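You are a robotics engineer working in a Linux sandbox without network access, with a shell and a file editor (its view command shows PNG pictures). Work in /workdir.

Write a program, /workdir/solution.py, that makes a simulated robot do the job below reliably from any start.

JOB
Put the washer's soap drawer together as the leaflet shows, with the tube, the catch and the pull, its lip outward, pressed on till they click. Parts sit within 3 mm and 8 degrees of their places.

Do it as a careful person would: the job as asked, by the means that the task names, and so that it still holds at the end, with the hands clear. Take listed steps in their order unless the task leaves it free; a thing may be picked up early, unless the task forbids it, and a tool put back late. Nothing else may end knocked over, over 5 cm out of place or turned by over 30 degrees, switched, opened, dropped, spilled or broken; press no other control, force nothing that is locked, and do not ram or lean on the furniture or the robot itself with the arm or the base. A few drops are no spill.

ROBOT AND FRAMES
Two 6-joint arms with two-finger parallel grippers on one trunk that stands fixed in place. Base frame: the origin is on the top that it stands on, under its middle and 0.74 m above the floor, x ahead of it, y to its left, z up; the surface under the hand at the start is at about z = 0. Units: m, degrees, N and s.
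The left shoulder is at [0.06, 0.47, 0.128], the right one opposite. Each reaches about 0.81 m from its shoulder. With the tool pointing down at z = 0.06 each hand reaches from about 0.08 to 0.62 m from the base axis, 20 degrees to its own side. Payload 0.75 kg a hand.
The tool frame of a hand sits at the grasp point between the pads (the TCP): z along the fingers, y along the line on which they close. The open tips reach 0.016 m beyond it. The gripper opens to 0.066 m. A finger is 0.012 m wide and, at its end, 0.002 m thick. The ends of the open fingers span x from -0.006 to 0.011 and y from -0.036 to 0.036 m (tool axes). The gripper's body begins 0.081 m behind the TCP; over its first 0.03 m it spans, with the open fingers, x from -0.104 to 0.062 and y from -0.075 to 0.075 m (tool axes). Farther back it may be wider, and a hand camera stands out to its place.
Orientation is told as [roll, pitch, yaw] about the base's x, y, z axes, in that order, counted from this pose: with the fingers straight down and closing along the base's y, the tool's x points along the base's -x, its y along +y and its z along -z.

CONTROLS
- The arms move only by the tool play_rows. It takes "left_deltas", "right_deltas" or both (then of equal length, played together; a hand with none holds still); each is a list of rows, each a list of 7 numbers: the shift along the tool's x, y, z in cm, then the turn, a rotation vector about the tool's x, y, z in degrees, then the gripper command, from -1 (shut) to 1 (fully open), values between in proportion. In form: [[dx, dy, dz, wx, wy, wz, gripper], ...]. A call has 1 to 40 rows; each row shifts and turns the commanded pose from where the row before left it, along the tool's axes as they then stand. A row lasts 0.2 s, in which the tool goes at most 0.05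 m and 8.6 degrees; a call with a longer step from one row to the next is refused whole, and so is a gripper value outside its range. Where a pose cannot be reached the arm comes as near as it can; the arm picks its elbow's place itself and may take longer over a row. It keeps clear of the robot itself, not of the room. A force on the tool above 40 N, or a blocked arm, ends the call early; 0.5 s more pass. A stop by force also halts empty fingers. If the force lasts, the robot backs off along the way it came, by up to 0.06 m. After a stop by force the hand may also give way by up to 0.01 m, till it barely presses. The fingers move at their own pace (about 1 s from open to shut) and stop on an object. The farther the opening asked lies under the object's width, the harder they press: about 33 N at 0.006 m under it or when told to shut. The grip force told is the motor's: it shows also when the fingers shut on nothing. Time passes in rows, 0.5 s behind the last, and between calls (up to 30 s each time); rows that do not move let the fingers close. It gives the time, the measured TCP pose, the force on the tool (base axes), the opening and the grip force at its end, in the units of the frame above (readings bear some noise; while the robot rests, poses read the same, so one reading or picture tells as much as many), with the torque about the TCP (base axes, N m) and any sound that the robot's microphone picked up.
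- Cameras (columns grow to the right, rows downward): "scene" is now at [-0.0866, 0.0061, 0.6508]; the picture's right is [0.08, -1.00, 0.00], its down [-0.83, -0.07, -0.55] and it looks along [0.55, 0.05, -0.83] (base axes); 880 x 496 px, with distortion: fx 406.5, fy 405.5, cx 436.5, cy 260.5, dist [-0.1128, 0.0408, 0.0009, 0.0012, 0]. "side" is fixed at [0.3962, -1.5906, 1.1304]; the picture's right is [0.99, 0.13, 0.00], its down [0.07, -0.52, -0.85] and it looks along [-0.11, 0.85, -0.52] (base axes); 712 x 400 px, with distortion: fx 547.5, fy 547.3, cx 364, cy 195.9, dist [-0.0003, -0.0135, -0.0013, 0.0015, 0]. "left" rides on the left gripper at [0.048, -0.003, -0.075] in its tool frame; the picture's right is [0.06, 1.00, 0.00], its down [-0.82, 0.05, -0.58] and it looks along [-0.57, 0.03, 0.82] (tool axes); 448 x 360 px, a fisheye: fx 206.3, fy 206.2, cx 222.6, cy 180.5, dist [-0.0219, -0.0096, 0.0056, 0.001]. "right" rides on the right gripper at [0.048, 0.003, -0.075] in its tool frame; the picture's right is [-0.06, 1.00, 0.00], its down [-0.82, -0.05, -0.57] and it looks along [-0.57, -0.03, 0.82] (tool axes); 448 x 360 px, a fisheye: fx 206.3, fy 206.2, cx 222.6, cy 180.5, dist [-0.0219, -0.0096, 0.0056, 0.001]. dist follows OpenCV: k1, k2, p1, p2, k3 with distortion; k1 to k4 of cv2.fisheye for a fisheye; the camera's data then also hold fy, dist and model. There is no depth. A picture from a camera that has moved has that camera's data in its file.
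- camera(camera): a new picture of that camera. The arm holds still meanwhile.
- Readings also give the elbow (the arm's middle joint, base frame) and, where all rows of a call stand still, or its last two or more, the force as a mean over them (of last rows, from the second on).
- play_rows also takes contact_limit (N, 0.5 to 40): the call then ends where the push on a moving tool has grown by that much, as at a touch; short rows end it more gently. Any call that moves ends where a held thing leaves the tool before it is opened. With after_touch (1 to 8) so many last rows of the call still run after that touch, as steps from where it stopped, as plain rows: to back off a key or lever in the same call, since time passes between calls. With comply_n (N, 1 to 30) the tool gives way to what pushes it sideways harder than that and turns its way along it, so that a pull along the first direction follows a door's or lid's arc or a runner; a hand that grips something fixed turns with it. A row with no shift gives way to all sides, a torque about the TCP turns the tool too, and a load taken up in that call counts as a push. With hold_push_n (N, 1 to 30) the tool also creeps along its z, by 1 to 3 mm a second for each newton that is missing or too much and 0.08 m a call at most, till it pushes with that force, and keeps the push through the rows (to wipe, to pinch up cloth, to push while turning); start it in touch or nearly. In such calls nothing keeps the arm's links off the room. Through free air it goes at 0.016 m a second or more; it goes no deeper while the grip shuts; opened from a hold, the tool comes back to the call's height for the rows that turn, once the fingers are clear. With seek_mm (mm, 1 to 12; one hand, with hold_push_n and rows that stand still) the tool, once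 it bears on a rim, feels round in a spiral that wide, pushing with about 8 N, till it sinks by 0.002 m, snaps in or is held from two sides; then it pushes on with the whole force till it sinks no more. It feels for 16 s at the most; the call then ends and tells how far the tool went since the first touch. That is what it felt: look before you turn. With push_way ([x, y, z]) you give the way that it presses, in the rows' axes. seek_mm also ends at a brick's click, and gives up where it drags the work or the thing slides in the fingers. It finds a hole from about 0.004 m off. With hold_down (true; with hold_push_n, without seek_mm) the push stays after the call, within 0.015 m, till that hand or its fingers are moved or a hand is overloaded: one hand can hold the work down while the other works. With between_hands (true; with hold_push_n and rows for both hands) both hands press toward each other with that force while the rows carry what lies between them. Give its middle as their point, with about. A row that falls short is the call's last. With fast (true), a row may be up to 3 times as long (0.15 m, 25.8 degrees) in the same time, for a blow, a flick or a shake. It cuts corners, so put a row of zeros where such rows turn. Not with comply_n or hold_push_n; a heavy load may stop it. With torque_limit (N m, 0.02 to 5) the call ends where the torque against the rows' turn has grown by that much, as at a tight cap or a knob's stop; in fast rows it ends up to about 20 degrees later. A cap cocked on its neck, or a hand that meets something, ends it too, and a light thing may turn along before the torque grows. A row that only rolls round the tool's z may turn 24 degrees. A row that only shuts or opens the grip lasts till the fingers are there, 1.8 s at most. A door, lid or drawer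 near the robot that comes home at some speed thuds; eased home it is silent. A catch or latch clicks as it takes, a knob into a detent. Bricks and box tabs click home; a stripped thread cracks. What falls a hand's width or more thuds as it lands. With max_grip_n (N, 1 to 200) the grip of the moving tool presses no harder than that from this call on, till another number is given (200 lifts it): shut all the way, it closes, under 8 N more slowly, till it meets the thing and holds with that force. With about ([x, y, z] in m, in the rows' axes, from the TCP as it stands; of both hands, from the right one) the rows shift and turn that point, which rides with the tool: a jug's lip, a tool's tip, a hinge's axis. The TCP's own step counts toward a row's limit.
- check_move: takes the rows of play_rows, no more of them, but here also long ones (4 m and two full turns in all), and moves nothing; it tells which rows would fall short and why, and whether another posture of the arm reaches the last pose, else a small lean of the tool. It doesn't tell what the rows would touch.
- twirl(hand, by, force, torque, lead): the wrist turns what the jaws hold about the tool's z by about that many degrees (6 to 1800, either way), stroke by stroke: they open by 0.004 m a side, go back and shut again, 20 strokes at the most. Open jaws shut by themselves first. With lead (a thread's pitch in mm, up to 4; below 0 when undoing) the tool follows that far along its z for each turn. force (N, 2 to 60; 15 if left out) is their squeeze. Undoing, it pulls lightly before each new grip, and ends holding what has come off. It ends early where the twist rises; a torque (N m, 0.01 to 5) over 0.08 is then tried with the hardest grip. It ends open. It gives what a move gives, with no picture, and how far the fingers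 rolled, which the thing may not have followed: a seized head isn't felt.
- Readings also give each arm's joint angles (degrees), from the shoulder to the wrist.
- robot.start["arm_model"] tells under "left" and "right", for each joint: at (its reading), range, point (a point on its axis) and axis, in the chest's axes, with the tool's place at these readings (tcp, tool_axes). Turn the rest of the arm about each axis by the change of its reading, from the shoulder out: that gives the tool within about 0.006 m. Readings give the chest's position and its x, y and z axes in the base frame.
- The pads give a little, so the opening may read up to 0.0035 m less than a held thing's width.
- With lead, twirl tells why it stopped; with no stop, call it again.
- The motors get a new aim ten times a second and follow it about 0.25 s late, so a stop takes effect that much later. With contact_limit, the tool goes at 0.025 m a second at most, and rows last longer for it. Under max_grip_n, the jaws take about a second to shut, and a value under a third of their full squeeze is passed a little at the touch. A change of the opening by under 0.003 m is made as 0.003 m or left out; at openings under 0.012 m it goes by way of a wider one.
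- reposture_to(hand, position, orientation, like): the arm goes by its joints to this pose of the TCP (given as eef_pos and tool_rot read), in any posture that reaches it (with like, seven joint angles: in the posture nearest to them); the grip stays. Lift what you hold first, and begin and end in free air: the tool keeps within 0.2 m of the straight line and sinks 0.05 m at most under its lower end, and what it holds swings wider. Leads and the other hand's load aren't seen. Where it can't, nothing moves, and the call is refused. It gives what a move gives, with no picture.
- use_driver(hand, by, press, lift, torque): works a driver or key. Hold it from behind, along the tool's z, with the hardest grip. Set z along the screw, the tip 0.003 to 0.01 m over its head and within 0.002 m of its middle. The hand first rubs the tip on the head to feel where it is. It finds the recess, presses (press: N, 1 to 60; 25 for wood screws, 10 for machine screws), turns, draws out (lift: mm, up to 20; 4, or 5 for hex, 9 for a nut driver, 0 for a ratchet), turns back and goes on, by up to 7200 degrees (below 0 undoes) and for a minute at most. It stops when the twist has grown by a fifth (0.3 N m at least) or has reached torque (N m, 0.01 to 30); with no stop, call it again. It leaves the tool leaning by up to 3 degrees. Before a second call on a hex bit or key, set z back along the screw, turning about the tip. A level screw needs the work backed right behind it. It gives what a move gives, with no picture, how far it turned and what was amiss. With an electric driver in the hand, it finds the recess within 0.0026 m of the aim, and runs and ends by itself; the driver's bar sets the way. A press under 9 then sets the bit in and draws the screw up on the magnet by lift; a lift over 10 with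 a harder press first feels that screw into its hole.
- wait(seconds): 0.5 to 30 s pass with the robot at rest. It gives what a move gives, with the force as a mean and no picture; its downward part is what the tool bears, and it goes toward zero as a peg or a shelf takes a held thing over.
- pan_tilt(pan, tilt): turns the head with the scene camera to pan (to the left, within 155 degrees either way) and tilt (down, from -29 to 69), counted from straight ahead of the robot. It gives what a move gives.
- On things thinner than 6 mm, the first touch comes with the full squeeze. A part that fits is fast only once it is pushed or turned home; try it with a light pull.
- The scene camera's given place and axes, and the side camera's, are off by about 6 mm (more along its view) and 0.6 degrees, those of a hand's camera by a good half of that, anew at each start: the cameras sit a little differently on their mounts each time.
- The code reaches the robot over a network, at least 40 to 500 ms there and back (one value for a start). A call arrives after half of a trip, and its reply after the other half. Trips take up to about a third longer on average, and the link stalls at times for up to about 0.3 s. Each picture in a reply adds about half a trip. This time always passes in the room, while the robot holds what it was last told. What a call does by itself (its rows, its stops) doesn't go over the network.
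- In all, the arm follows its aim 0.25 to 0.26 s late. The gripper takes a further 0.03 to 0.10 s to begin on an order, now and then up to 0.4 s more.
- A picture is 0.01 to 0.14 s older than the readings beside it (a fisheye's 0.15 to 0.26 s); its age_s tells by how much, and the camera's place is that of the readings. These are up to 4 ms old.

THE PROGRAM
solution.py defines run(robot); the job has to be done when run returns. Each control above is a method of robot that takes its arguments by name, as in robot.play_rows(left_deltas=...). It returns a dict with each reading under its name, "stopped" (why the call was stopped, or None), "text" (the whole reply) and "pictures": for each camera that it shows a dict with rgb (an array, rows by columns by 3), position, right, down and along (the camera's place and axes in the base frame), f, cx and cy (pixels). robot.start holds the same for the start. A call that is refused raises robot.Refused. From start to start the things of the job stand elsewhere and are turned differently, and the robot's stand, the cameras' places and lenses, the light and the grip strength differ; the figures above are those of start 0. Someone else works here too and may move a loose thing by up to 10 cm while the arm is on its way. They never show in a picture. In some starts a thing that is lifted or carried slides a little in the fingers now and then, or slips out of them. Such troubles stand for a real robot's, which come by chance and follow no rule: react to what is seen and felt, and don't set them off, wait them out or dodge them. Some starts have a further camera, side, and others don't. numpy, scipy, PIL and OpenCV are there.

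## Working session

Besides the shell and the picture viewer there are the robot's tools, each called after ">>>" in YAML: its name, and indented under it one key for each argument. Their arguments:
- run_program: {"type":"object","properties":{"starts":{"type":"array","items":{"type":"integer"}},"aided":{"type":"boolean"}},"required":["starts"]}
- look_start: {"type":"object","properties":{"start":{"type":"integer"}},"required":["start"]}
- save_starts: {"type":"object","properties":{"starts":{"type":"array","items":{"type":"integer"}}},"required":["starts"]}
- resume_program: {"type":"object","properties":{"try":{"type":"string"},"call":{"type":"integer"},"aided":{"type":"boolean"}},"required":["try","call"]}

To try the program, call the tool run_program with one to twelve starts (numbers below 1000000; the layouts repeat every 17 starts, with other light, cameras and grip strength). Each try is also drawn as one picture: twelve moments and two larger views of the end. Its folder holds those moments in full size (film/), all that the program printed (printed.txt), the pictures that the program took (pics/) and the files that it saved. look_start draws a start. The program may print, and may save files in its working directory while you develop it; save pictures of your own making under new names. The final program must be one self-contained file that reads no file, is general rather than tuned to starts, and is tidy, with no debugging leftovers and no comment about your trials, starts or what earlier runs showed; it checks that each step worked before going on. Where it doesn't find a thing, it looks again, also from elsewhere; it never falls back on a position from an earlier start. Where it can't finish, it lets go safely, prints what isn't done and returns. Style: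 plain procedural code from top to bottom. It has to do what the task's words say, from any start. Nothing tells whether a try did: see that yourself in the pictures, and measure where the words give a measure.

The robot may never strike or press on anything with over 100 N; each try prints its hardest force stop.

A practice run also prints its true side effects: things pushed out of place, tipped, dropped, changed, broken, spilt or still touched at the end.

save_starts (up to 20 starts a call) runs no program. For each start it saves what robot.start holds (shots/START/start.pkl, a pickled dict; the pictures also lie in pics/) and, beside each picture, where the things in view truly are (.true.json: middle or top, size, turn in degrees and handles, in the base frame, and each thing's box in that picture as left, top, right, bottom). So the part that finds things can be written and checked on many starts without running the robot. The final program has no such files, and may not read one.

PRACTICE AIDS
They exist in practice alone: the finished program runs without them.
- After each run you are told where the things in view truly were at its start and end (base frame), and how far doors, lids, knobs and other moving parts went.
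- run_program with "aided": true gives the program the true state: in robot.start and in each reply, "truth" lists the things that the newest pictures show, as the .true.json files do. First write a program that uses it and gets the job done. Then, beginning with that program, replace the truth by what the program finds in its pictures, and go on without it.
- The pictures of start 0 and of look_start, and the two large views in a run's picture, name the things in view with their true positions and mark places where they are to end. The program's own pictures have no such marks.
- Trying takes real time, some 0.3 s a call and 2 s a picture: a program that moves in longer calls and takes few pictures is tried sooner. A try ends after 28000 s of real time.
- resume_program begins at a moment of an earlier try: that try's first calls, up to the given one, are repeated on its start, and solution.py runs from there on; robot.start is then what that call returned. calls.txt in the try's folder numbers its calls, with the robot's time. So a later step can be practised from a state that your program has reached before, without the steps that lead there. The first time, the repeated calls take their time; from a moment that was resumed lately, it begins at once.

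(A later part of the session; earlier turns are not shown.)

```bash
cd /workdir; cat src/h_handling.py
```

```text
# ---------------------------------------------------------------- looking at things from near by

def screens_for(name):
    return [(SHAPES[other], pose) for other, pose in job.places.items()
            if other != name and np.linalg.norm(middle_of(other) - middle_of(name)) < 0.15]


def nearest_arm(point):
    return min((arm for arm in job.arms.values() if not arm.load), key=lambda arm: np.linalg.norm(point - arm.shoulder))


def locate(views, name, poses, span):
    """Fits a part to the views, from where its colour or its edges match the last one best; gives (score, pose)."""
    view, screens, still = views[-1], screens_for(name), np.zeros((1, 3))
    by_colour = search(view, name, poses, grid(span, 2 * MM), screens)[1]
    by_colour = fit_shape([view], name, by_colour, ON_TABLE, (6, 4), screens=screens, coarse=2)[0]
    by_edges = search(view, name, [by_colour], grid(4 * MM, MM), screens, edge_match)[1]
    lean = 3 if name in DIVIDERS else 0.4
    doubt, sightings = (5, 5, 3 if len(views) > 1 else 0.3, lean, lean, 8), []
    for start in (by_colour, by_edges):
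        pose, found = fit_shape(views, name, start, doubt, (4, 3, 2, 2), screens=screens)
        scores = [match(seen, name, pose, still, screens)[0] for seen in views for match in (outline_match, edge_match)]
        sightings.append((0.8 * np.mean(scores) + 0.2 * found, pose))
        note('locate', name, (pose - job.places[name])[:3, 3] / MM, pose[:3, 3] / MM, heading(pose), np.array(scores), found)  #DBG
    show(view, [(name, best_of(sightings)[1])], f'sight {name} {best_of(sightings)[0]:.2f}')  #DBG
    return best_of(sightings)


def adopt(name, sighting):
    score, pose = sighting
    if score < 0.45:
        job.absent.append((name, middle_of(name)))
        raise Setback(f'the {name} is not where it was')
    job.places[name] = pose


def sight(views, name, span):
    """Looks for a part near where it should be, and corrects its place."""
    angles = (0, -6, 6, -12, 12) if span > 0.01 else (0,)
    adopt(name, locate(views, name, [about_middle(name, job.places[name], turn('z', angle)) for angle in angles], span))


def see_rest(name):
    """Looks at a part from near by to learn how it rests."""
    arm, spot = nearest_arm(middle_of(name)), middle_of(name) * [1, 1, 0]
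    arm.grip = 1.0
    view = go_and_look(arm, best_look(arm, middle_of(name), 0.16, bearing(spot - arm.shoulder), 15))
    starts = [[shift(*spot) @ turn('z', angle) @ resting(name, rest) for angle in headings(name, rest)] for rest in RESTS[name]]
    adopt(name, best_of(locate([view], name, poses, 0.024) for poses in starts))
    job.seen.add(name)


def look_down_on(name):
    """A view of a standing part from straight above, as near as the fingers allow."""
    arm, spot = nearest_arm(middle_of(name)), middle_of(name) * [1, 1, 0]
    arm.grip = 1.0
    poses = (shift(*spot + height * UP) @ turn('z', bearing(spot - arm.shoulder) + swing) @ turn('y', lean) @ DOWN
             @ shift(*-arm.mount[:3, 3])
             for height, lean in ((0.108, 0), (0.12, 12), (0.14, 0), (0.15, 25), (0.18, 10))
             for swing in sorted(range(-165, 166, 15), key=abs))
    return go_and_look(arm, next((pose for pose in poses if joint_margin(arm, pose) > 3 and room_for(arm, pose) > 12 * MM), None))


def look_at_side(name, side, distance, tilt):
    """The arm and pose that best show this side of a long part, or None."""
    normal, options = job.places[name][:3, 1] * side, []
    for arm in job.arms.values():
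        pose = best_look(arm, middle_of(name), distance, bearing(-normal), tilt, 30)
        if pose is not None:
            line = apply(pose, arm.mount[:3, 3]) - middle_of(name)
            cost = np.linalg.norm(line - distance * (np.sin((tilt + 11) * DEG) * normal + np.cos((tilt + 11) * DEG) * UP))
            options.append(SimpleNamespace(arm=arm, pose=pose, cost=cost))
    return by_cost(options)[:1]


def colours_at(view, pose, points):
    return sample(view.rgb, project(view, apply(pose, points)))


def rings(radii):
    """Points at these distances (mm) along each of 48 level rays."""
    angles = np.arange(48) * np.pi / 24
    return np.c_[np.cos(angles), np.sin(angles), 0 * angles][:, None] * np.array(radii)[:, None] * MM


def tube_is_reversed():
    """The bore at the tube's lower end has a chamfer, so that its edge shows broad."""
    view, top = look_down_on('tube'), shift(*middle_of('tube') * [1, 1, 2])
    contrast, top = best_of((1 - colours_at(view, face, rings((2, 3, 4))).mean() / colours_at(view, face, rings((5.5, 6.5))).mean(), face)
                            for face in (shift(*move) @ top for move in grid(6 * MM, 0.5 * MM)))
    adopt('tube', (contrast, shift(*(top[:3, 3] - middle_of('tube'))[:2]) @ job.places['tube']))
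    light = colours_at(view, top, rings(np.arange(3, 6.5, 0.05))).mean(2) / colours_at(view, top, rings((6.2, 6.5, 6.8))).mean((1, 2))[:, None]
    breadth = 0.05 * ((light > 0.3) & (light < 0.8)).sum(1).mean()
    note('END tube', breadth, contrast, truth('tube'))  #DBG
    return breadth > 0.72


def catch_is_reversed():
    """The catch has pale lettering on its top, and a socket underneath."""
    view = look_down_on('catch')
    sight([view], 'catch', 0.008)
    red, green, _ = colours_at(view, job.places['catch'], grid(MM, 0.1 * MM) * [8, 3, 0] + 19.7 * MM * UP).mean(0)
    note('END catch', green / red, truth('catch'))  #DBG
    return green / red < 0.38


def front_is_reversed():
    """The front has two dark slots in its back."""
    looks = by_cost(look for side in (1, -1) for look in look_at_side('front', side, 0.14, 35))
    if not looks:
        raise Setback('there is no room to look at the front')
    looks[0].arm.grip = 1.0
    view = go_and_look(looks[0].arm, looks[0].pose)
    sight([view], 'front', 0.012)
    side = np.sign(apply(inv(job.places['front']), view.pose[:3, 3])[1])
    slots, beside = (np.array([[end * middle + x, 6.9 * side, z] for end in (-1, 1) for x in (-half, 0, half) for z in range(16, 36)])
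                     for middle, half in ((50.2, 1.5), (62, 3)))
    ratio = colours_at(view, job.places['front'], slots * MM).mean() / np.median(colours_at(view, job.places['front'], beside * MM))
    note('END front', side, ratio, truly_reversed('front', job.places['front']))  #DBG
    return (ratio < 0.6) != (side > 0)


def pull_is_reversed():
    """Tries the pull's shape with its lip either way, from both sides."""
    poses, scores = (job.places['pull'], other_way_round('pull', job.places['pull'])), np.zeros(2)
    for look in [look for side in (1, -1) for look in look_at_side('pull', side, 0.13, 12)]:
        look.arm.grip = 1.0
        view = go_and_look(look.arm, look.pose)
        scores += [locate([view], 'pull', [pose], 0.012)[0] for pose in poses]
        note('END pull', scores, truly_reversed('pull', job.places['pull']))  #DBG
    if scores.max() < 0.4:
        raise Setback('the pull is not where it was')
    return scores[1] > scores[0]


def tell_way_round(name):
    if upward(job.places[name])[2] < 0:
        job.places[name] = other_way_round(name, job.places[name])
    if dict(tube=tube_is_reversed, catch=catch_is_reversed, front=front_is_reversed, pull=pull_is_reversed)[name]():
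        job.places[name] = other_way_round(name, job.places[name])
    verdict(name)  #DBG
    job.known.add(name)


def sight_body(arm, view, near=False):
    """Corrects the body's place from a view of its rim; from near by only a part of it shows."""
    pose, screens = job.places['body'], with_body(job.places['body'], job.fitted)
    view = without(view, load_of(arm, true_tool(arm)), 4)
    if not near:
        pose = search(view, 'body', [spun(pose, angle) for angle in np.arange(-9, 10, 1.5)], grid(0.016, MM), screens, edge_match)[1]
    doubt = (0.7, 0.7, 0.3, 0.1, 0.1, 0.5) if near else (3, 3, 1.5, 0.2, 0.2, 2)
    pose, found = fit_shape([view], 'body', pose, doubt, (4, 3, 2, 2), anchor=place_of(pose) @ shift(z=0.044), screens=screens)
    show(view, [('body', pose)], f'body {found:.2f}')  #DBG
    note('body', 'near' if near else 'far', untwist(inv(job.places['body']) @ pose) / np.repeat([MM, DEG], 3), found)  #DBG
    if found < 0.55 and not near:
        raise Setback('the body is not where it was')
    if found > 0.7 or not near:
        move_body(place_of(pose) @ turn('z', heading(pose)))


def check_hold(arm, view):
    """Measures how the load sits in the fingers; takes that over where it has slid or swung."""
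    tool = true_tool(arm)
    held = tool @ arm.hold
    anchor = shift(*apply(tool, PINCH)) @ turn('z', bearing(tool[:, 1]) - 90)
    slid = search(view, arm.load, [held], np.outer(np.arange(3, 15) * MM, -UP), match=edge_match)[1]
    fits = [fit_shape([view], arm.load, pose, (0.7, 0.4, 2.5, 1, 3, 1.5), (4, 3, 2, 2), anchor=anchor) for pose in (held, slid)]
    pose, found = fits[int(fits[1][1] > fits[0][1] + 0.1)]
    change = untwist(inv(anchor) @ pose @ inv(held) @ anchor) / np.repeat([MM, DEG], 3)
    show(view, [(arm.load, pose)], f'hold {arm.load} {found:.2f}')  #DBG
    note('hold', arm.load, change, arm.width / MM, fits[0][1], fits[1][1])  #DBG
    if found > 0.6 and (np.abs(change) > (1.5, 1.5, 2, 4, 3, 3)).any():
        note('HOLD CHANGED')  #DBG
        arm.hold = inv(tool) @ pose


# ---------------------------------------------------------------- moving things

def close_on(arm, name, grip):
    """Brings the fingers down around a thing and shuts them."""
    set_opening(arm, grip.width + PLAY)
    pose = job.places[name] @ grip.pose
    run_up(arm, pose, 0.02)
    settle(arm, pose, 1.2 * MM, 3)
    if np.linalg.norm(miss_of(arm, pose, PINCH)) < 5 * MM:
        set_opening(arm, 0)
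    miss = untwist(shift(*-PINCH) @ inv(true_tool(arm)) @ pose @ shift(*PINCH))
    note('gripped', name, arm.width / MM, grip.width / MM, miss / np.repeat([MM, DEG], 3))  #DBG
    if not max(grip.width - 4 * MM, 0.6 * MM) < arm.width < grip.width + 3 * MM:
        job.missed.append(pose)
        raise Setback(f'the fingers missed the {name}')
    return shift(*PINCH) @ twist(miss * [1, 0, 1, 0, 1, 0]) @ shift(*-PINCH) @ inv(grip.pose)


def lift_clear(arm):
    poses = [shift(z=height) @ true_tool(arm) for height in np.arange(0.035, 0.08, 0.01)]
    straight(arm, next((pose for pose in poses if room_for(arm, pose) > 14 * MM), poses[-1]), rest=1)


def pick(arm, name, grip):
    """Measures the part from two sides, or the body if the part is in it, grips it and lifts it."""
    arm.grip = 1.0
    yaw = heading(job.places[name] @ grip.pose @ DOWN)
    aside = min((yaw + 90, yaw - 90), key=lambda angle: abs(joints_for(arm, look_pose(arm, middle_of(name), 0.16, angle, 10))[5]))
    views = []
    if name not in job.fitted:
        views.append(go_and_look(arm, best_look(arm, middle_of(name), 0.16, aside, 10)))
        sight(views, name, 0.03)
    top = apply(job.places[name], SHAPES[name].corners)[:, 2].max()
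    pose = job.places[name] @ grip.pose
    views.append(go_and_look(arm, shift(z=max(0.032, top + 0.016 - apply(pose, TIPS)[2])) @ pose))
    if name in job.fitted:
        sight_body(arm, views[-1])
    else:
        sight(views, name, 0.006)
    arm.hold = close_on(arm, name, grip)
    arm.load, arm.gripped = name, arm.width
    job.fitted = [other for other in job.fitted if other != name]
    lift_clear(arm)
    view, tool = hand_view(arm), true_tool(arm)
    check_hold(arm, view)
    pose = fit_shape([view], name, tool @ arm.hold, (0.8, 0.5, 0.4, 1, 1, 1.5), (3, 2, 2), anchor=tool @ shift(*PINCH))[0]
    arm.hold = inv(tool) @ pose


def let_go(arm, extra):
    arm.load = None
    set_opening(arm, arm.width + extra)
    straight(arm, shift(z=0.045) @ true_tool(arm))


def put_down(arm, end):
    name = arm.load
    check_hold(arm, go_and_look(arm, shift(z=0.04) @ end @ inv(arm.hold)))
    pose = end @ inv(arm.hold)
    run_up(arm, pose, 0.024)
    run_up(arm, pose, 0.012)
    lower(arm, shift(z=-2 * MM) @ pose, PINCH, 3 * MM)
    note('put down', untwist(inv(end) @ true_tool(arm) @ arm.hold) / np.repeat([MM, DEG], 3))  #DBG
    job.places[name] = shift(*(true_tool(arm) @ arm.hold - end)[:2, 3]) @ end
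    let_go(arm, PLAY)


def move_part(name, plan):
    if plan is None:
        raise Setback(f'there is no way to get at the {name}')
    note('MOVE', name, plan.arm.name, plan.cost, plan.end[:3, 3], joints_for(plan.arm, job.places[name] @ plan.grip.pose) / DEG, joints_for(plan.arm, plan.end @ plan.grip.pose) / DEG)  #DBG
    pick(plan.arm, name, plan.grip)
    put_down(plan.arm, plan.end)


def slide_body(plan):
    """Takes the body by a wall and slides it over the table."""
    arm, grip = plan.arm, plan.grip
    note('SLIDE', arm.name, job.places['body'][:3, 3], heading(job.places['body']), plan.end[:3, 3], heading(plan.end), grip.cost)  #DBG
    arm.grip = 1.0
    sight_body(arm, go_and_look(arm, shift(z=0.06) @ job.places['body'] @ grip.pose))
    travel(arm, shift(z=0.035) @ job.places['body'] @ grip.pose)
    hold = close_on(arm, 'body', grip)
    start = job.places['body']
    count = int(max(gap(start, plan.end)[0] / (5 * MM), gap(start, plan.end)[1] / 2)) + 2
    follow(arm, [joints_for(arm, shift(z=3 * MM) @ between(start, plan.end, share) @ inv(hold)) for share in eased(count)], 1)
    note('slid', miss_of(arm, plan.end @ inv(hold), PINCH) / MM, arm.force)  #DBG
    lower(arm, plan.end @ inv(hold), PINCH, 3 * MM)
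    pose = true_tool(arm) @ hold
    move_body(shift(*pose[:2, 3], start[2, 3]) @ turn('z', heading(pose)))
    let_go(arm, PLAY)
    arm.grip = 1.0
    sight_body(arm, go_and_look(arm, shift(z=0.06) @ job.places['body'] @ grip.pose))
```

```bash
cd /workdir; cat src/i_fitting.py src/y_task.py src/z_debug.py; cat dev/lib.py dev/ed.py dev/s.sh dev/n.sh
```

```text
# ---------------------------------------------------------------- putting parts in

RETRY_SHIFTS = np.array([(0, 0), (0, 0), (0, 0), (1, 0), (-1, 0), (0, 1), (0, -1), (0, 0)]) * MM


def sight_seat(arm, near):
    """Measures the load and its seat in one picture."""
    view = hand_view(arm)
    check_hold(arm, view)
    sight_body(arm, view, near)
    if arm.load == 'pull':
        view, front = without(view, load_of(arm, true_tool(arm)), 4), job.places['front']
        pose, found = fit_shape([view], 'front', front, (0.6, 0.6, 0.1, 0.05, 0.05, 0.3), (3, 2, 2), anchor=front @ shift(z=0.056))
        note('front', untwist(inv(seat_of('front')) @ pose) / np.repeat([MM, DEG], 3), found)  #DBG
        if found > 0.6:
            job.places['front'] = pose


def put_in(arm, angle):
    """Lowers the load into its guide and presses it home if it has to click; False if it catches at every try."""
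    name, spec = arm.load, PARTS[arm.load]

    def tool_at(height, aside=(0, 0)):
        return seat_of(name) @ shift(*aside, height) @ turn('z', angle) @ inv(arm.hold)

    def offset(): return untwist(inv(seat_of(name)) @ true_tool(arm) @ arm.hold @ turn('z', -angle)) / np.repeat([MM, DEG], 3)  #DBG
    high = min(spec.entry + 0.055, 0.08)
    if strain(arm, tool_at(spec.free)) == np.inf and joint_margin(arm, tool_at(high)) < 1:
        raise Setback(f'the seat of the {name} is out of reach')
    travel(arm, tool_at(high), 2)
    for aside in RETRY_SHIFTS:
        sight_seat(arm, False)
        straight(arm, tool_at(spec.entry + 0.034))
        run_up(arm, tool_at(spec.entry), 0.021)
        run_up(arm, tool_at(spec.entry), 0.012)
        sight_seat(arm, True)
        tip = arm.hold[:3, 3]
        settle(arm, tool_at(spec.entry + 2 * MM, aside), 0.6 * MM, 4, tip)
        note('hover', offset())  #DBG
        left = lower(arm, tool_at(max(spec.entry - 9 * MM, -MM), aside), tip, 2.5 * MM)
        note('peck', left / MM, offset(), arm.force, truth(name))  #DBG
        if left < 4.5 * MM or name in job.clicked:
            break
        straight(arm, tool_at(high), 5 * MM, 2)
    else:
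        return False
    if name not in job.clicked:
        left = lower(arm, tool_at(spec.free - MM), tip, 4 * MM)
        note('down', left / MM, offset(), arm.force, truth(name))  #DBG
    press(arm, tip, 27.5 if name in CLICKING else 0, lambda: name in job.clicked)
    job.places[name] = seat_of(name) @ turn('z', angle)
    job.fitted.append(name)
    let_go(arm, 6 * MM)
    return True


def fit_part(name, plan):
    """Takes a part to its seat. One that won't go in is set down, and tried the other way round if it has one."""
    if plan is None:
        raise Setback(f'there is no way to get at the {name}')
    note('PLAN', name, plan.arm.name, plan.cost, plan.grip.cost, plan.angle, joints_for(plan.arm, plan.end) / DEG)  #DBG
    pick(plan.arm, name, plan.grip)
    if not put_in(plan.arm, plan.angle):
        note('WONT GO IN', name)  #DBG
        put_down(plan.arm, job.places[name])
        if name in job.known:
            job.places[name] = other_way_round(name, job.places[name])


def press_on_top(name, most):
    """Presses a part home with the finger tips; the tube is pressed through its cap, if that is on."""
    outer = 'cap' if name == 'tube' and 'cap' in job.fitted else name
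    top = SHAPES[outer].solids[0 if outer == 'front' else -1][:, 2].max() if outer != 'cup' else SHAPES[outer].corners[:, 2].max()
    opening, yaws = PARTS[outer].pressing, [yaw for pinch in PARTS[outer].pinches for yaw in pinch[1]]
    ways = [way for way in ways_to_take(job.places[outer], grips([((0, 0, top / MM), yaws, 0)]))
            if has_room(outer, job.places[outer] @ way.grip.pose, opening, MM)]
    if not ways:
        raise Setback(f'there is no way to press on the {name}')
    arm, grip = ways[0].arm, ways[0].grip
    note('PRESS ON TOP', name, arm.name, grip.cost)  #DBG
    arm.grip = 1.0
    sight_body(arm, go_and_look(arm, shift(z=0.05) @ job.places[outer] @ grip.pose))
    set_opening(arm, opening)
    pose = job.places[outer] @ grip.pose
    run_up(arm, pose, 0.024)
    settle(arm, shift(z=4 * MM) @ pose, 0.8 * MM, 3)
    lower(arm, shift(z=min(0.0, seat_of(outer)[2, 3] - job.places[outer][2, 3]) - 4 * MM) @ pose, TIPS, 3 * MM)
    press(arm, TIPS, most, lambda: name in job.clicked)
    straight(arm, shift(z=0.04) @ true_tool(arm))


def clear_of_rim(view, screens):
    """The same view with the body's rim masked out, since its strong edges would draw a fit to them."""
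    free = view.free.copy()
    for pixel in seen_edges(view, SHAPES['body'], job.places['body'], 'rim', screens).pixel:
        cv2.circle(free, pixel.round().astype(int).tolist(), 4, 0, -1)
    return SimpleNamespace(**{**vars(view), 'free': free})


def is_seated(name):
    """Measures a part against the body's rim, from a second side if in doubt, and notes its place."""
    arm, spec = nearest_arm(middle_of(name)), PARTS[name]
    arm.grip = 1.0
    angle = min(spec.turns, key=lambda angle: gap(seat_of(name) @ turn('z', angle), job.places[name])[1])
    target = (middle_of(name) + middle_of('body')) / 2 + 0.015 * UP
    seen = []
    for swing in (-30, 45):
        view = go_and_look(arm, best_look(arm, target, 0.16, bearing(target - arm.shoulder) + swing * arm.side, 25, 45))
        sight_body(arm, view)
        seat, screens = seat_of(name) @ turn('z', angle), screens_for(name)
        seen.append((clear_of_rim(view, [(SHAPES[name], seat)]), inv(job.places['body']) @ view.pose))
        for view, from_body in seen:
            view.pose = job.places['body'] @ from_body
        views = [view for view, _ in seen]
        lifts = np.outer(np.arange(3 * MM, spec.entry + 6 * MM, MM), UP)
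        high = shift(*lifts[sum(edge_match(view, name, seat, lifts, screens) for view in views).argmax()]) @ seat
        fits = [fit_shape(views, name, pose, (0.8, 0.8, 2.5, 1.5, 1.5, 1.5), (4, 3, 2, 2), screens=screens) for pose in (seat, high)]
        pose, found = fits[int(fits[1][1] > fits[0][1] + 0.08)]
        off, tilt = np.linalg.norm(middle_of(name, pose) - middle_of(name, seat)), gap(seat, pose)[1]
        show(view, [(name, pose)], f'seated {name} {found:.2f}')  #DBG
        note('seated', name, apply(inv(seat_of(name)), middle_of(name, pose)) / MM - SHAPES[name].middle / MM, tilt, fits[0][1], fits[1][1], truth(name))  #DBG
        if found > 0.55 and off < (1.6 + len(seen) * 0.5) * MM and tilt < 6:
            job.places[name] = shift(*(middle_of(name, pose) - middle_of(name, seat))[:2]) @ seat
            return True
    if found < 0.4:
        job.fitted.remove(name)
        raise Setback(f'the {name} is not in its seat')
    job.places[name] = pose
    return False


def finish(name):
    """Checks a part that has been put in, presses it home if need be, and else takes it out for a new try."""
    for attempt in range(3):
        if name in job.clicked or is_seated(name) and name not in CLICKING:
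            job.done.add(name)
            return
        if attempt < 2:
            press_on_top(name, 30 if name in CLICKING else 7.5)
    if name == 'tube' and 'cap' not in job.fitted:
        # On its head the tube slips over its spigot too, but without a click.
        move_part(name, plan_moving(name, grips(PARTS[name].pinches), False))
        job.places[name] = other_way_round(name, job.places[name])
        job.seen.add(name)
        job.known.add(name)
    else:
        fit_part(name, plan_fitting(name, job.places[name]))


# ---------------------------------------------------------------- the job

MOST_STEPS, MOST_SETBACKS = 30, 5


def calibrate():
    if 'body' not in job.places:
        raise Setback('the body is not to be seen')
    for arm in job.arms.values():
        if not arm.calibrated:
            calibrate_mount(arm)
            calibrate_arm(arm)
            arm.calibrated = True


def next_step(name):
    """Does the next thing that it takes to get this part into its seat."""
    if name in job.fitted:
        return finish(name)
    if name not in job.places:
        raise Setback(f'the {name} is not to be seen')
    if name in TWO_ENDED + TWO_SIDED and name not in job.seen:
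        return see_rest(name)
    stance = upward(job.places[name])[2]
    if name in TWO_ENDED + TWO_SIDED and name not in job.known and stance:
        return tell_way_round(name)
    plan = plan_fitting(name, job.places[name]) if stance > 0 else None
    awkward = stance > 0 and (plan is None or plan.cost > 2.5)
    sliding = plan_sliding(name) if overreach(name, [job.places['body']])[0] > (0.005 if awkward else 0.035) else None
    if sliding:
        return slide_body(sliding)
    if plan:
        return fit_part(name, plan)
    if stance > 0:
        return move_part(name, None if name in DIVIDERS else plan_moving(name, grips(PARTS[name].pinches)))
    return move_part(name, plan_standing(name))


def free_hands():
    """Sets down what a hand still holds where it was taken from, and lifts the hands clear."""
    for arm in job.arms.values():
        if arm.load: note('LOAD', arm.load, arm.width, arm.gripped, (true_tool(arm) @ arm.hold)[:3, 3]); _D.lost = arm.load  #DBG
        if arm.load and abs(arm.width - arm.gripped) < 4 * MM:
            lift_clear(arm)
            put_down(arm, job.places[arm.load])
        elif arm.load or room_for(arm, true_tool(arm)) < 10 * MM:
            let_go(arm, 8 * MM)


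def undone():
    return [name for name in PARTS if name not in job.done]


def run(robot):
    fresh = not resumed(robot)  #DBG
    if fresh: wake_up(robot)  #DBG
    #FINAL wake_up(robot)
    steps, setbacks, surveyed = dict.fromkeys(PARTS, 0), dict.fromkeys(PARTS, 0), False
    surveyed = not fresh  #DBG
    while undone():
        name = undone()[0]
        steps[name] += 1
        if steps[name] > MOST_STEPS or setbacks[name] > MOST_SETBACKS:
            break
        checkpoint(name)  #DBG
        try:
            if not surveyed:
                free_hands()
                look_round()
                surveyed = True
                note('AFTER', truth(name))  #DBG
            calibrate()
            next_step(name)
        except (Setback, robot.Refused) as setback:
            note('SETBACK', setback)  #DBG
            print(f'Setback with the {name}: {setback}')
            setbacks[name] += 1
            surveyed = False
    try:
        free_hands()
        for arm in job.arms.values():
            park(arm)
    except (Setback, robot.Refused) as setback:
        print(f'The hands could not be cleared: {setback}')
    print(f'Not in place: {", ".join(undone())}.' if undone() else 'The drawer is together.')
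    final_report()  #DBG




# ================= debugging wrapper
import pickle, time, traceback, os
np.set_printoptions(precision=2, suppress=True, linewidth=250)
_D = SimpleNamespace(n=0, pic=0, log=None, t0=time.time(), truth={}, clock=0)
def note(*a):
    if _D.log is None: _D.log = open('notes.txt', 'a')
    _D.log.write(f'[{_D.n} {_D.clock:.0f}s] ' + ' '.join(f'{v:.2f}' if isinstance(v, (float, np.floating)) else str(v) for v in a) + '\n'); _D.log.flush()
def show(view, items, text=''):
    sc = 2
    im = cv2.resize((255*(view.lens['rgb'][:, :, ::-1]/255.)**0.7).astype(np.uint8), None, fx=sc, fy=sc, interpolation=cv2.INTER_CUBIC)
    for n, T in items:
        e = seen_edges(view, SHAPES[n], T, 'rim' if n == 'body' else 'all')
        for u, s_ in zip(e.pixel[e.free], e.contour[e.free]): cv2.circle(im, tuple(((u+.5)*sc*16-8).astype(int)), 11, (0, 0, 255) if s_ else (255, 0, 255), -1, cv2.LINE_AA, 4)
    if view.lens['model'] == 'fisheye': im = im[::-1, ::-1][220:].copy()
    _D.pic += 1; cv2.putText(im, f'{_D.pic} c{_D.n} {text}', (3, 18), 0, 0.7, (0, 255, 255), 2)
    os.makedirs('shown', exist_ok=True); cv2.imwrite(f'shown/{_D.pic:03d}.jpg', im, [1, 90]); note('shown', _D.pic, text)
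class _Proxy:
    def __init__(s, r): s.r = r; s.start = r.start
    def __getattr__(s, name):
        f = getattr(s.r, name)
        if not callable(f) or name == 'Refused': return f
        def g(**k):
            _D.n += 1; r = f(**k); _D.clock = r.get('clock', _D.clock)
            for t in r.get('truth') or []: _D.truth[t['name']] = t
            if name == 'camera':
                os.makedirs('raw', exist_ok=True)
                pickle.dump(dict(pic=r['pictures'][k['camera']], cam=k['camera'], arms=job.arms, places=job.places, fitted=job.fitted, job={k: getattr(job, k) for k in ('missed', 'absent', 'seen', 'known', 'strayed', 'clicked', 'done')}, truth=_D.truth), open(f'raw/{_D.n:04d}.pkl', 'wb'))
            else:
                extra = [l for l in r['text'].split('\n') if l.strip() and not l.startswith(('left_', 'right_', 'chest', 'head pan', 'clock')) and 'joints allow' not in l]
                if extra: note('REPLY', name, extra)
            return r
        return g
TN=dict(body='soap drawer body',tube='siphon tube',cap='siphon cap',cover='softener cover',gate='liquid gate',divider='soak divider',cup='bleach cup',catch='release catch',front='drawer front',pull='drawer pull',holder='divider holder')
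def truth(name):
    t, b = _D.truth.get(TN[name]), _D.truth.get(TN['body'])
    if not t or not b: return ''
    B = shift(*b['centre']) @ turn('z', b['yaw']) @ shift(*-SHAPES['body'].middle)
    return f"TRUE {apply(inv(B), t['centre'])[:2] / MM} z{t['foot_top_z']} tilt {t['tilt']} yaw {t['yaw'] - b['yaw']} body {b['centre'][:2]} {b['yaw']}"
def true_rot(name):
    t = _D.truth.get(TN[name])
    if not t: return None
    return turn('z', t['yaw'] + 90 * (name == 'tube')) @ (INVERTED if t['tilt'] > 135 else ON_SIDE if t['tilt'] > 45 else UPRIGHT)
INVERTED = turn('x', 180)
def truly_reversed(name, pose):
    want = true_rot(name)
    if want is None: return None
    k = 2 if name in ('tube', 'catch') else 1
    return round(float(want[:3, k] @ pose[:3, k]), 1)
def verdict(name):
    v = truly_reversed(name, job.places[name]); note('VERDICT', name, v)
    if v is not None and v < -0.5:
        print('WRONG WAY', name)
def final_report():
    job.robot.pan_tilt(pan=0, tilt=60); job.robot.camera(camera='scene')
    for n in PARTS: note('FINAL', n, truth(n))
def checkpoint(tag):
    os.makedirs('ck', exist_ok=True); note('CHECKPOINT', _D.n, tag)
    pickle.dump({k: v for k, v in vars(job).items() if k != 'robot'}, open(f'ck/{_D.n:04d}.pkl', 'wb'))
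def resumed(robot):
    if robot.start['clock'] == 0: return False
    name, n = open('/workdir/dev/resume.txt').read().split()[:2]
    vars(job).update(pickle.load(open(f'/workdir/runs/{name}/ck/{int(n):04d}.pkl', 'rb'))); job.robot = robot; _D.n = int(n)
    return True
if os.path.exists('/workdir/dev/mode.py'): exec(open('/workdir/dev/mode.py').read())
_run = run
def run(robot):
    try: _run(_Proxy(robot))
    except Exception: note(traceback.format_exc()); print(traceback.format_exc()[-600:])
    print('real', round(time.time()-_D.t0), 'cpu', round(time.process_time()), 'calls', _D.n)
import glob,pickle,json,sys,time
for _f in sorted(glob.glob('/workdir/src/[a-y]_*.py')): exec(compile(open(_f).read(),_f,'exec'))
sys.path.insert(0,'/workdir/dev'); from mont import mont
np.set_printoptions(precision=2,suppress=True,linewidth=200)
TN=dict(body='soap drawer body',tube='siphon tube',cap='siphon cap',cover='softener cover',gate='liquid gate',divider='soak divider',cup='bleach cup',catch='release catch',front='drawer front',pull='drawer pull',holder='divider holder',leaflet='soap drawer leaflet')
def true_pose(n,t):
    T=shift(*t['centre'])@turn('z',t['yaw']+90*(n=='tube'))@(turn('x',90) if t['tilt']>45 else np.eye(4))@shift(*-SHAPES[n].middle)
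    return T
def overlay(view,items,sc=2,crop=None,gam=0.7,text='',kind='all'):
    im=cv2.resize((255*(view.lens['rgb'][:,:,::-1]/255.)**gam).astype(np.uint8),None,fx=sc,fy=sc,interpolation=cv2.INTER_CUBIC)
    cs,_=cv2.findContours(cv2.resize(view.free,None,fx=sc,fy=sc,interpolation=cv2.INTER_NEAREST),cv2.RETR_LIST,cv2.CHAIN_APPROX_NONE); cv2.drawContours(im,cs,-1,(0,200,200),1)
    for sh,T in items:
        sh=SHAPES[sh] if isinstance(sh,str) else sh
        e=seen_edges(view,sh,T,'rim' if sh is SHAPES['body'] and kind=='all' else kind)
        for u,s_ in zip(e.pixel[e.free],e.contour[e.free]): cv2.circle(im,tuple(((u+.5)*sc*16-8).astype(int)),12,(0,0,255) if s_ else (255,0,255),-1,cv2.LINE_AA,4)
    if crop: im=im[int(crop[1]*sc):int(crop[3]*sc),int(crop[0]*sc):int(crop[2]*sc)]
    if view.lens['model']=='fisheye': im=im[::-1,::-1].copy()
    cv2.putText(im,text,(3,14),0,0.5,(0,255,255),1); return im
def note(*a): print(*[round(float(v),2) if isinstance(v,(float,np.floating)) else v for v in a])
def show(*a): pass
import re
def load(run,n):
    d=pickle.load(open(f'/workdir/runs/{run}/raw/{n:04d}.pkl','rb')); job.arms,job.places,job.fitted=d['arms'],d['places'],d['fitted']
    for k,v in d.get('job',{}).items(): setattr(job,k,v)
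    if d['cam']=='scene': return d,None,make_view(d['pic'],picture_pose(d['pic']))
    arm=job.arms[d['cam']]; t=true_tool(arm); return d,arm,without(make_view(d['pic'],t@arm.mount),fingers_at(t,arm.width),2)
def calls(run,pat): return [(int(m[1]),m[2]) for m in re.finditer(r'\[(\d+) \d+s\] shown \d+ ('+pat+'.*)',open(f'/workdir/runs/{run}/notes.txt').read())]
def rect(view,T,hx,hy,s=10):
    x,y=np.meshgrid(np.arange(-hx,hx,1/s),np.arange(hy,-hy,-1/s))
    return sample(view.lens['rgb'].astype(np.float32),project(view,apply(T,np.dstack([x,y,0*x])*MM)),cv2.INTER_CUBIC)
def bgr(im,g=0.6): return (255*(im[:,:,::-1].clip(0,255)/255.)**g).astype(np.uint8).copy()
def truly_reversed(*a): return None
def verdict(*a): pass
def truth(*a): return ''
def checkpoint(*a): pass
def final_report(): pass
def resumed(r): return False
def sub(f,a,b,cnt=1):
    f='/workdir/src/'+f if '/' not in f else f
    s=open(f).read(); assert s.count(a)>=1,(f,a[:60]); open(f,'w').write(s.replace(a,b,cnt))
def cut(f,a,b,new):
    f='/workdir/src/'+f if '/' not in f else f
    s=open(f).read(); i=s.index(a); j=s.index(b,i) if b else len(s); open(f,'w').write(s[:i]+new+s[j:])
A,B,C,D,E,F,G,H,I,Y,Z='a_geometry.py b_shapes.py c_vision.py d_motion.py e_finding.py f_calibration.py g_planning.py h_handling.py i_fitting.py y_task.py z_debug.py'.split()
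#!/bin/bash
# s.sh pattern runs... : grep notes
p=$1; shift
for r in "$@"; do echo "== $r"; grep -hE "$p" $r/notes.txt | sed 's/  */ /g; s/\[ /[/g; s/ body \[.*//' | cut -c1-${W:-170}; done
#!/bin/bash
# n.sh run [from-pattern] : condensed notes
sed -n "/${2:-CHECKPOINT}/,\$p" /workdir/runs/$1/notes.txt | grep -vE "^(left|right|chest|head|clock)|shown|${3:-settle|travel}" | sed 's/  */ /g; s/\[ /[/g' | cut -c1-260
```

View /workdir/start0/pics/000_scene.png

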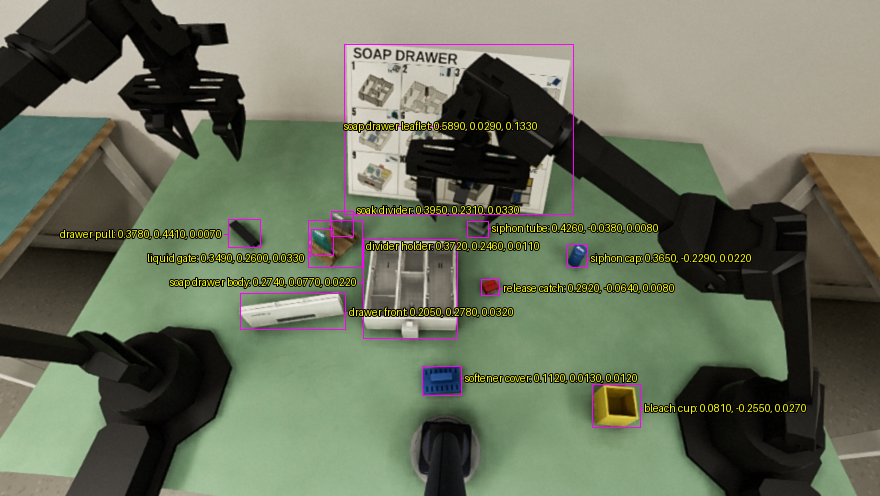

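```bash
cd /workdir; ls runs | tail -30; for r in runs/024*; do echo "== $r"; cat $r/printed.txt | head -12; done
```

```text
019_start5
020_start1
020_start13
020_start5
021_start0
021_start12
021_start3
021_start8
022_start18
022_start19
022_start20
022_start24
023_start19
023_start34
023_start38
023_start39
023_start40
023_start42
024_start51
024_start53
024_start55
024_start56
024_start57
024_start58
024_start59
024_start60
024_start61
024_start62
024_start63
024_start64
== runs/024_start51
Setback with the cap: the cap is not where it was
Setback with the cap: the cap is not where it was
Setback with the cap: the cap is not where it was
Setback with the cap: the cap is not where it was
Setback with the cap: the cap is not where it was
Setback with the cap: the cap is not where it was
Not in place: cap, cover, gate, divider, cup, catch, front, pull.
real 1211 cpu 146 calls 313
== runs/024_start53
The drawer is together.
real 1577 cpu 83 calls 570
== runs/024_start55
Setback with the tube: the sightings of the body disagree
Setback with the tube: stopped in row 2 (right hand): the force on the tool passed its limit at 42 N (the readings are from after the stop); the commanded pose is now the measured one
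Setback with the tube: the tube is not where it was
Setback with the front: stopped in row 6 (left hand): the held thing left the tool; the commanded pose is now the measured one
The drawer is together.
real 1539 cpu 84 calls 668
== runs/024_start56
Setback with the catch: the fingers missed the catch
Setback with the catch: the catch is not where it was
Setback with the catch: the catch is not where it was
Setback with the catch: the catch is not where it was
Setback with the catch: the catch is not where it was
Setback with the catch: the catch is not where it was
Not in place: catch, front, pull.
real 1721 cpu 331 calls 601
== runs/024_start57
Setback with the gate: the gate is not where it was
Setback with the gate: the gate is not where it was
Setback with the gate: the gate is not where it was
The drawer is together.
real 1788 cpu 137 calls 782
== runs/024_start58
Setback with the cap: the cap is not where it was
Setback with the catch: stopped in row 6 (right hand): the held thing left the tool; the commanded pose is now the measured one
The drawer is together.
real 1821 cpu 129 calls 747
== runs/024_start59
Setback with the tube: stopped in row 2 (right hand): the force on the tool passed its limit at 45 N (the readings are from after the stop); the commanded pose is now the measured one
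The drawer is together.
real 1542 cpu 70 calls 697
== runs/024_start60
The drawer is together.
real 1558 cpu 80 calls 642
== runs/024_start61
The drawer is together.
real 1670 cpu 69 calls 650
== runs/024_start62
The drawer is together.
real 1576 cpu 75 calls 632
== runs/024_start63
Setback with the tube: there is no way to get at the tube
Setback with the tube: the tube is not where it was
Setback with the gate: the gate is not where it was
Setback with the gate: the gate is not where it was
Setback with the gate: the gate is not where it was
Setback with the gate: the gate is not where it was
Setback with the gate: the gate is not where it was
Setback with the gate: the gate is not where it was
Not in place: gate, divider, cup, catch, front, pull.
real 1369 cpu 127 calls 471
== runs/024_start64
The drawer is together.
real 1601 cpu 76 calls 642
```

```bash
cd /workdir; grep -nE "CHECKPOINT|scan|locate|shown|SETBACK|PLAN|AFTER" runs/024_start63/notes.txt | sed -n '/CHECKPOINT.*gate/,$p' | sed 's/  */ /g' | cut -c1-200 | head -70
```

```text
458:[334 715s] CHECKPOINT 334 gate
462:[337 726s] shown 73 body 0.87
471:[350 750s] shown 74 body 0.88
473:[350 750s] CHECKPOINT 350 gate
474:[350 750s] PLAN gate left 1.04 0.00 180 [-61.91 52.73 47.9 1.95 76.87 124.02]
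477:[353 760s] locate gate [-18.04 -22.67 0. ] [377.57 281.15 5. ] 144.55 [0. 0.39] 0.44
478:[353 760s] locate gate [-15.03 -21.27 -0.01] [380.58 282.54 4.99] 145.00 [-0.08 0.46] 0.41
479:[353 760s] shown 75 sight gate 0.24
480:[353 760s] SETBACK the gate is not where it was
481:[353 760s] CHECKPOINT 353 gate
483:[356 765s] scan body 0.07
484:[356 765s] scan holder 0.26
485:[356 765s] scan front 0.85
486:[356 765s] scan cup 0.86
487:[356 765s] scan catch 0.67
488:[356 765s] scan pull 0.98
489:[356 765s] shown 76 survey
490:[358 776s] scan body 0.11
491:[358 776s] shown 77 survey
492:[360 779s] scan body 0.10
493:[360 779s] shown 78 survey
495:[362 783s] scan body 0.00
496:[362 783s] shown 79 survey
498:[364 787s] scan body 0.00
499:[364 787s] shown 80 survey
501:[366 791s] scan body 0.08
502:[366 791s] shown 81 survey
505:[369 798s] scan body 0.00
506:[369 798s] shown 82 survey
508:[371 802s] scan body 0.00
509:[371 802s] shown 83 survey
511:[373 806s] scan body 0.00
512:[373 806s] shown 84 survey
513:[373 806s] AFTER TRUE [ -52.68 -230.84] z[0.005, 0.061] tilt 2 yaw -301.0 body [0.282, 0.035] 175.0
514:[373 806s] PLAN gate left 1.04 0.00 180 [-61.91 52.73 47.9 1.95 76.87 124.02]
517:[376 814s] locate gate [-16.32 -21.29 0. ] [379.42 282.42 5. ] 147.25 [-0.02 0.42] 0.42
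518:[376 814s] locate gate [-15.11 -20.08 0.05] [380.63 283.63 5.05] 144.01 [-0.09 0.47] 0.47
519:[376 814s] shown 85 sight gate 0.25
520:[376 814s] SETBACK the gate is not where it was
521:[376 814s] CHECKPOINT 376 gate
523:[379 820s] scan body 0.06
524:[379 820s] scan holder 0.26
525:[379 820s] scan front 0.84
526:[379 820s] scan cup 0.86
527:[379 820s] scan catch 0.66
528:[379 820s] scan pull 0.98
529:[379 820s] shown 86 survey
530:[381 830s] scan body 0.10
531:[381 830s] shown 87 survey
532:[383 834s] scan body 0.10
533:[383 834s] shown 88 survey
535:[385 837s] scan body 0.00
536:[385 837s] shown 89 survey
538:[387 841s] scan body 0.00
539:[387 841s] shown 90 survey
541:[389 845s] scan body 0.11
542:[389 845s] shown 91 survey
545:[392 852s] scan body 0.00
546:[392 852s] shown 92 survey
548:[394 856s] scan body 0.00
549:[394 856s] shown 93 survey
551:[396 860s] scan body 0.00
552:[396 860s] shown 94 survey
553:[396 860s] AFTER TRUE [ -52.68 -230.84] z[0.005, 0.061] tilt 2 yaw -301.0 body [0.282, 0.035] 175.0
554:[396 860s] PLAN gate left 1.04 0.00 180 [-61.91 52.73 47.9 1.95 76.87 124.02]
557:[399 868s] locate gate [-17.36 -23.36 0.01] [378.37 280.31 5.01] 148.13 [-0.01 0.46] 0.49
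558:[399 868s] locate gate [-13.53 -18.44 0. ] [382.19 285.23 5. ] 151.06 [-0.07 0.47] 0.55
559:[399 868s] shown 95 sight gate 0.28
560:[399 868s] SETBACK the gate is not where it was
561:[399 868s] CHECKPOINT 399 gate
```

```bash
cd /workdir; grep -nE "CHECKPOINT|scan|locate|shown|SETBACK|PLAN|AFTER" runs/024_start57/notes.txt | sed -n '/CHECKPOINT.*gate/,$p' | sed 's/  */ /g' | cut -c1-200 | head -70
```

```text
424:[337 622s] CHECKPOINT 337 gate
425:[337 622s] PLAN gate left 0.44 0.00 180 [-81.46 36.94 74.99 1.24 69.06 60.1 ]
428:[340 632s] locate gate [ 3.51 24.03 0.04] [353.42 223.89 5.04] 164.78 [-0.02 0.45] 0.50
429:[340 632s] locate gate [ 4.35 26.32 0.02] [354.26 226.18 5.02] 163.13 [-0.21 0.47] 0.57
430:[340 632s] shown 74 sight gate 0.27
431:[340 632s] SETBACK the gate is not where it was
432:[340 632s] CHECKPOINT 340 gate
434:[343 638s] scan body 0.00
435:[343 638s] scan holder 0.10
436:[343 638s] scan front 0.84
437:[343 638s] scan cup 0.89
438:[343 638s] scan catch 0.34
439:[343 638s] scan pull 0.97
440:[343 638s] shown 75 survey
441:[345 649s] scan body 0.00
442:[345 649s] scan holder 0.15
443:[345 649s] scan catch 0.32
444:[345 649s] shown 76 survey
445:[347 651s] scan body 0.00
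446:[347 651s] scan holder 0.15
447:[347 651s] scan catch 0.42
448:[347 651s] shown 77 survey
450:[349 655s] scan body 0.00
451:[349 655s] scan holder 0.26
452:[349 655s] shown 78 survey
454:[351 658s] scan body 0.00
455:[351 658s] shown 79 survey
457:[353 662s] scan body 0.00
458:[353 662s] shown 80 survey
461:[356 668s] scan body 0.00
462:[356 668s] shown 81 survey
464:[358 671s] scan body 0.00
465:[358 671s] shown 82 survey
467:[360 674s] scan body 0.63
469:[360 674s] shown 83 survey
470:[360 674s] AFTER TRUE [250.74 80.32] z[0.005, 0.061] tilt 2 yaw -134.0 body [0.19, 0.025] 38.0
471:[360 674s] PLAN gate left 0.44 0.00 0 [-81.21 36.8 75.2 1.27 69.01 60.32]
474:[363 683s] locate gate [ 0.88 23.49 0.02] [350.61 223.39 5.02] -9.72 [0.01 0.44] 0.52
475:[363 683s] locate gate [ 5.04 28.09 0.01] [354.78 227.99 5.01] -11.45 [-0.19 0.49] 0.55
476:[363 683s] shown 84 sight gate 0.29
477:[363 683s] SETBACK the gate is not where it was
478:[363 683s] CHECKPOINT 363 gate
480:[366 690s] scan body 0.00
481:[366 690s] scan holder 0.11
482:[366 690s] scan front 0.82
483:[366 690s] scan cup 0.89
484:[366 690s] scan catch 0.43
485:[366 690s] scan pull 0.97
486:[366 690s] shown 85 survey
487:[368 700s] scan body 0.00
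488:[368 700s] scan holder 0.17
489:[368 700s] shown 86 survey
490:[370 702s] scan body 0.00
491:[370 702s] scan holder 0.15
492:[370 702s] shown 87 survey
494:[372 706s] scan body 0.00
495:[372 706s] scan holder 0.26
496:[372 706s] shown 88 survey
498:[374 709s] scan body 0.00
499:[374 709s] shown 89 survey
501:[376 712s] scan body 0.00
502:[376 712s] shown 90 survey
505:[379 719s] scan body 0.00
506:[379 719s] shown 91 survey
508:[381 722s] scan body 0.00
509:[381 722s] shown 92 survey
511:[383 725s] scan body 0.64
513:[383 725s] shown 93 survey
514:[383 725s] AFTER TRUE [250.74 80.32] z[0.005, 0.061] tilt 2 yaw -134.0 body [0.19, 0.025] 38.0
515:[383 725s] PLAN gate left 0.44 0.00 180 [-81.26 36.76 75.25 1.31 69.02 60.18]
```

```bash
cd /workdir; cat dev/mont.py; python dev/mont.py runs/024_start63/shown/075.jpg runs/024_start63/shown/076.jpg runs/024_start57/shown/074.jpg runs/024_start57/shown/075.jpg -c 2 -s 1 >/dev/null; python -c "
from PIL import Image; print(Image.open('/workdir/pics/m.png').size)"
```

```text
import sys,cv2,numpy as np
def mont(files,out,cols=3,scale=1.0,rot=False,crop=None):
    ims=[]
    for f in files:
        im=cv2.imread(f) if isinstance(f,str) else f
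        if crop: im=im[crop[1]:crop[3],crop[0]:crop[2]]
        if rot: im=im[::-1,::-1]
        im=cv2.resize(im,None,fx=scale,fy=scale,interpolation=cv2.INTER_CUBIC if scale>1 else cv2.INTER_AREA)
        if isinstance(f,str): cv2.putText(im,f.split('/')[-1][:-4],(3,14),0,0.5,(0,255,255),1)
        ims.append(im)
    H=max(i.shape[0] for i in ims);W=max(i.shape[1] for i in ims)
    ims=[cv2.copyMakeBorder(i,0,H-i.shape[0],0,W-i.shape[1],0) for i in ims]
    while len(ims)%cols: ims.append(np.zeros_like(ims[0]))
    cv2.imwrite(out,np.vstack([np.hstack(ims[j:j+cols]) for j in range(0,len(ims),cols)]))
if __name__=='__main__':
    import argparse
    a=argparse.ArgumentParser();a.add_argument('files',nargs='+');a.add_argument('-o',default='/workdir/pics/m.png');a.add_argument('-c',type=int,default=3);a.add_argument('-s',type=float,default=1);a.add_argument('-r',action='store_true');a.add_argument('--crop',type=int,nargs=4)
    a=a.parse_args();mont(a.files,a.o,a.c,a.s,a.r,a.crop)
(3520, 1984)
```

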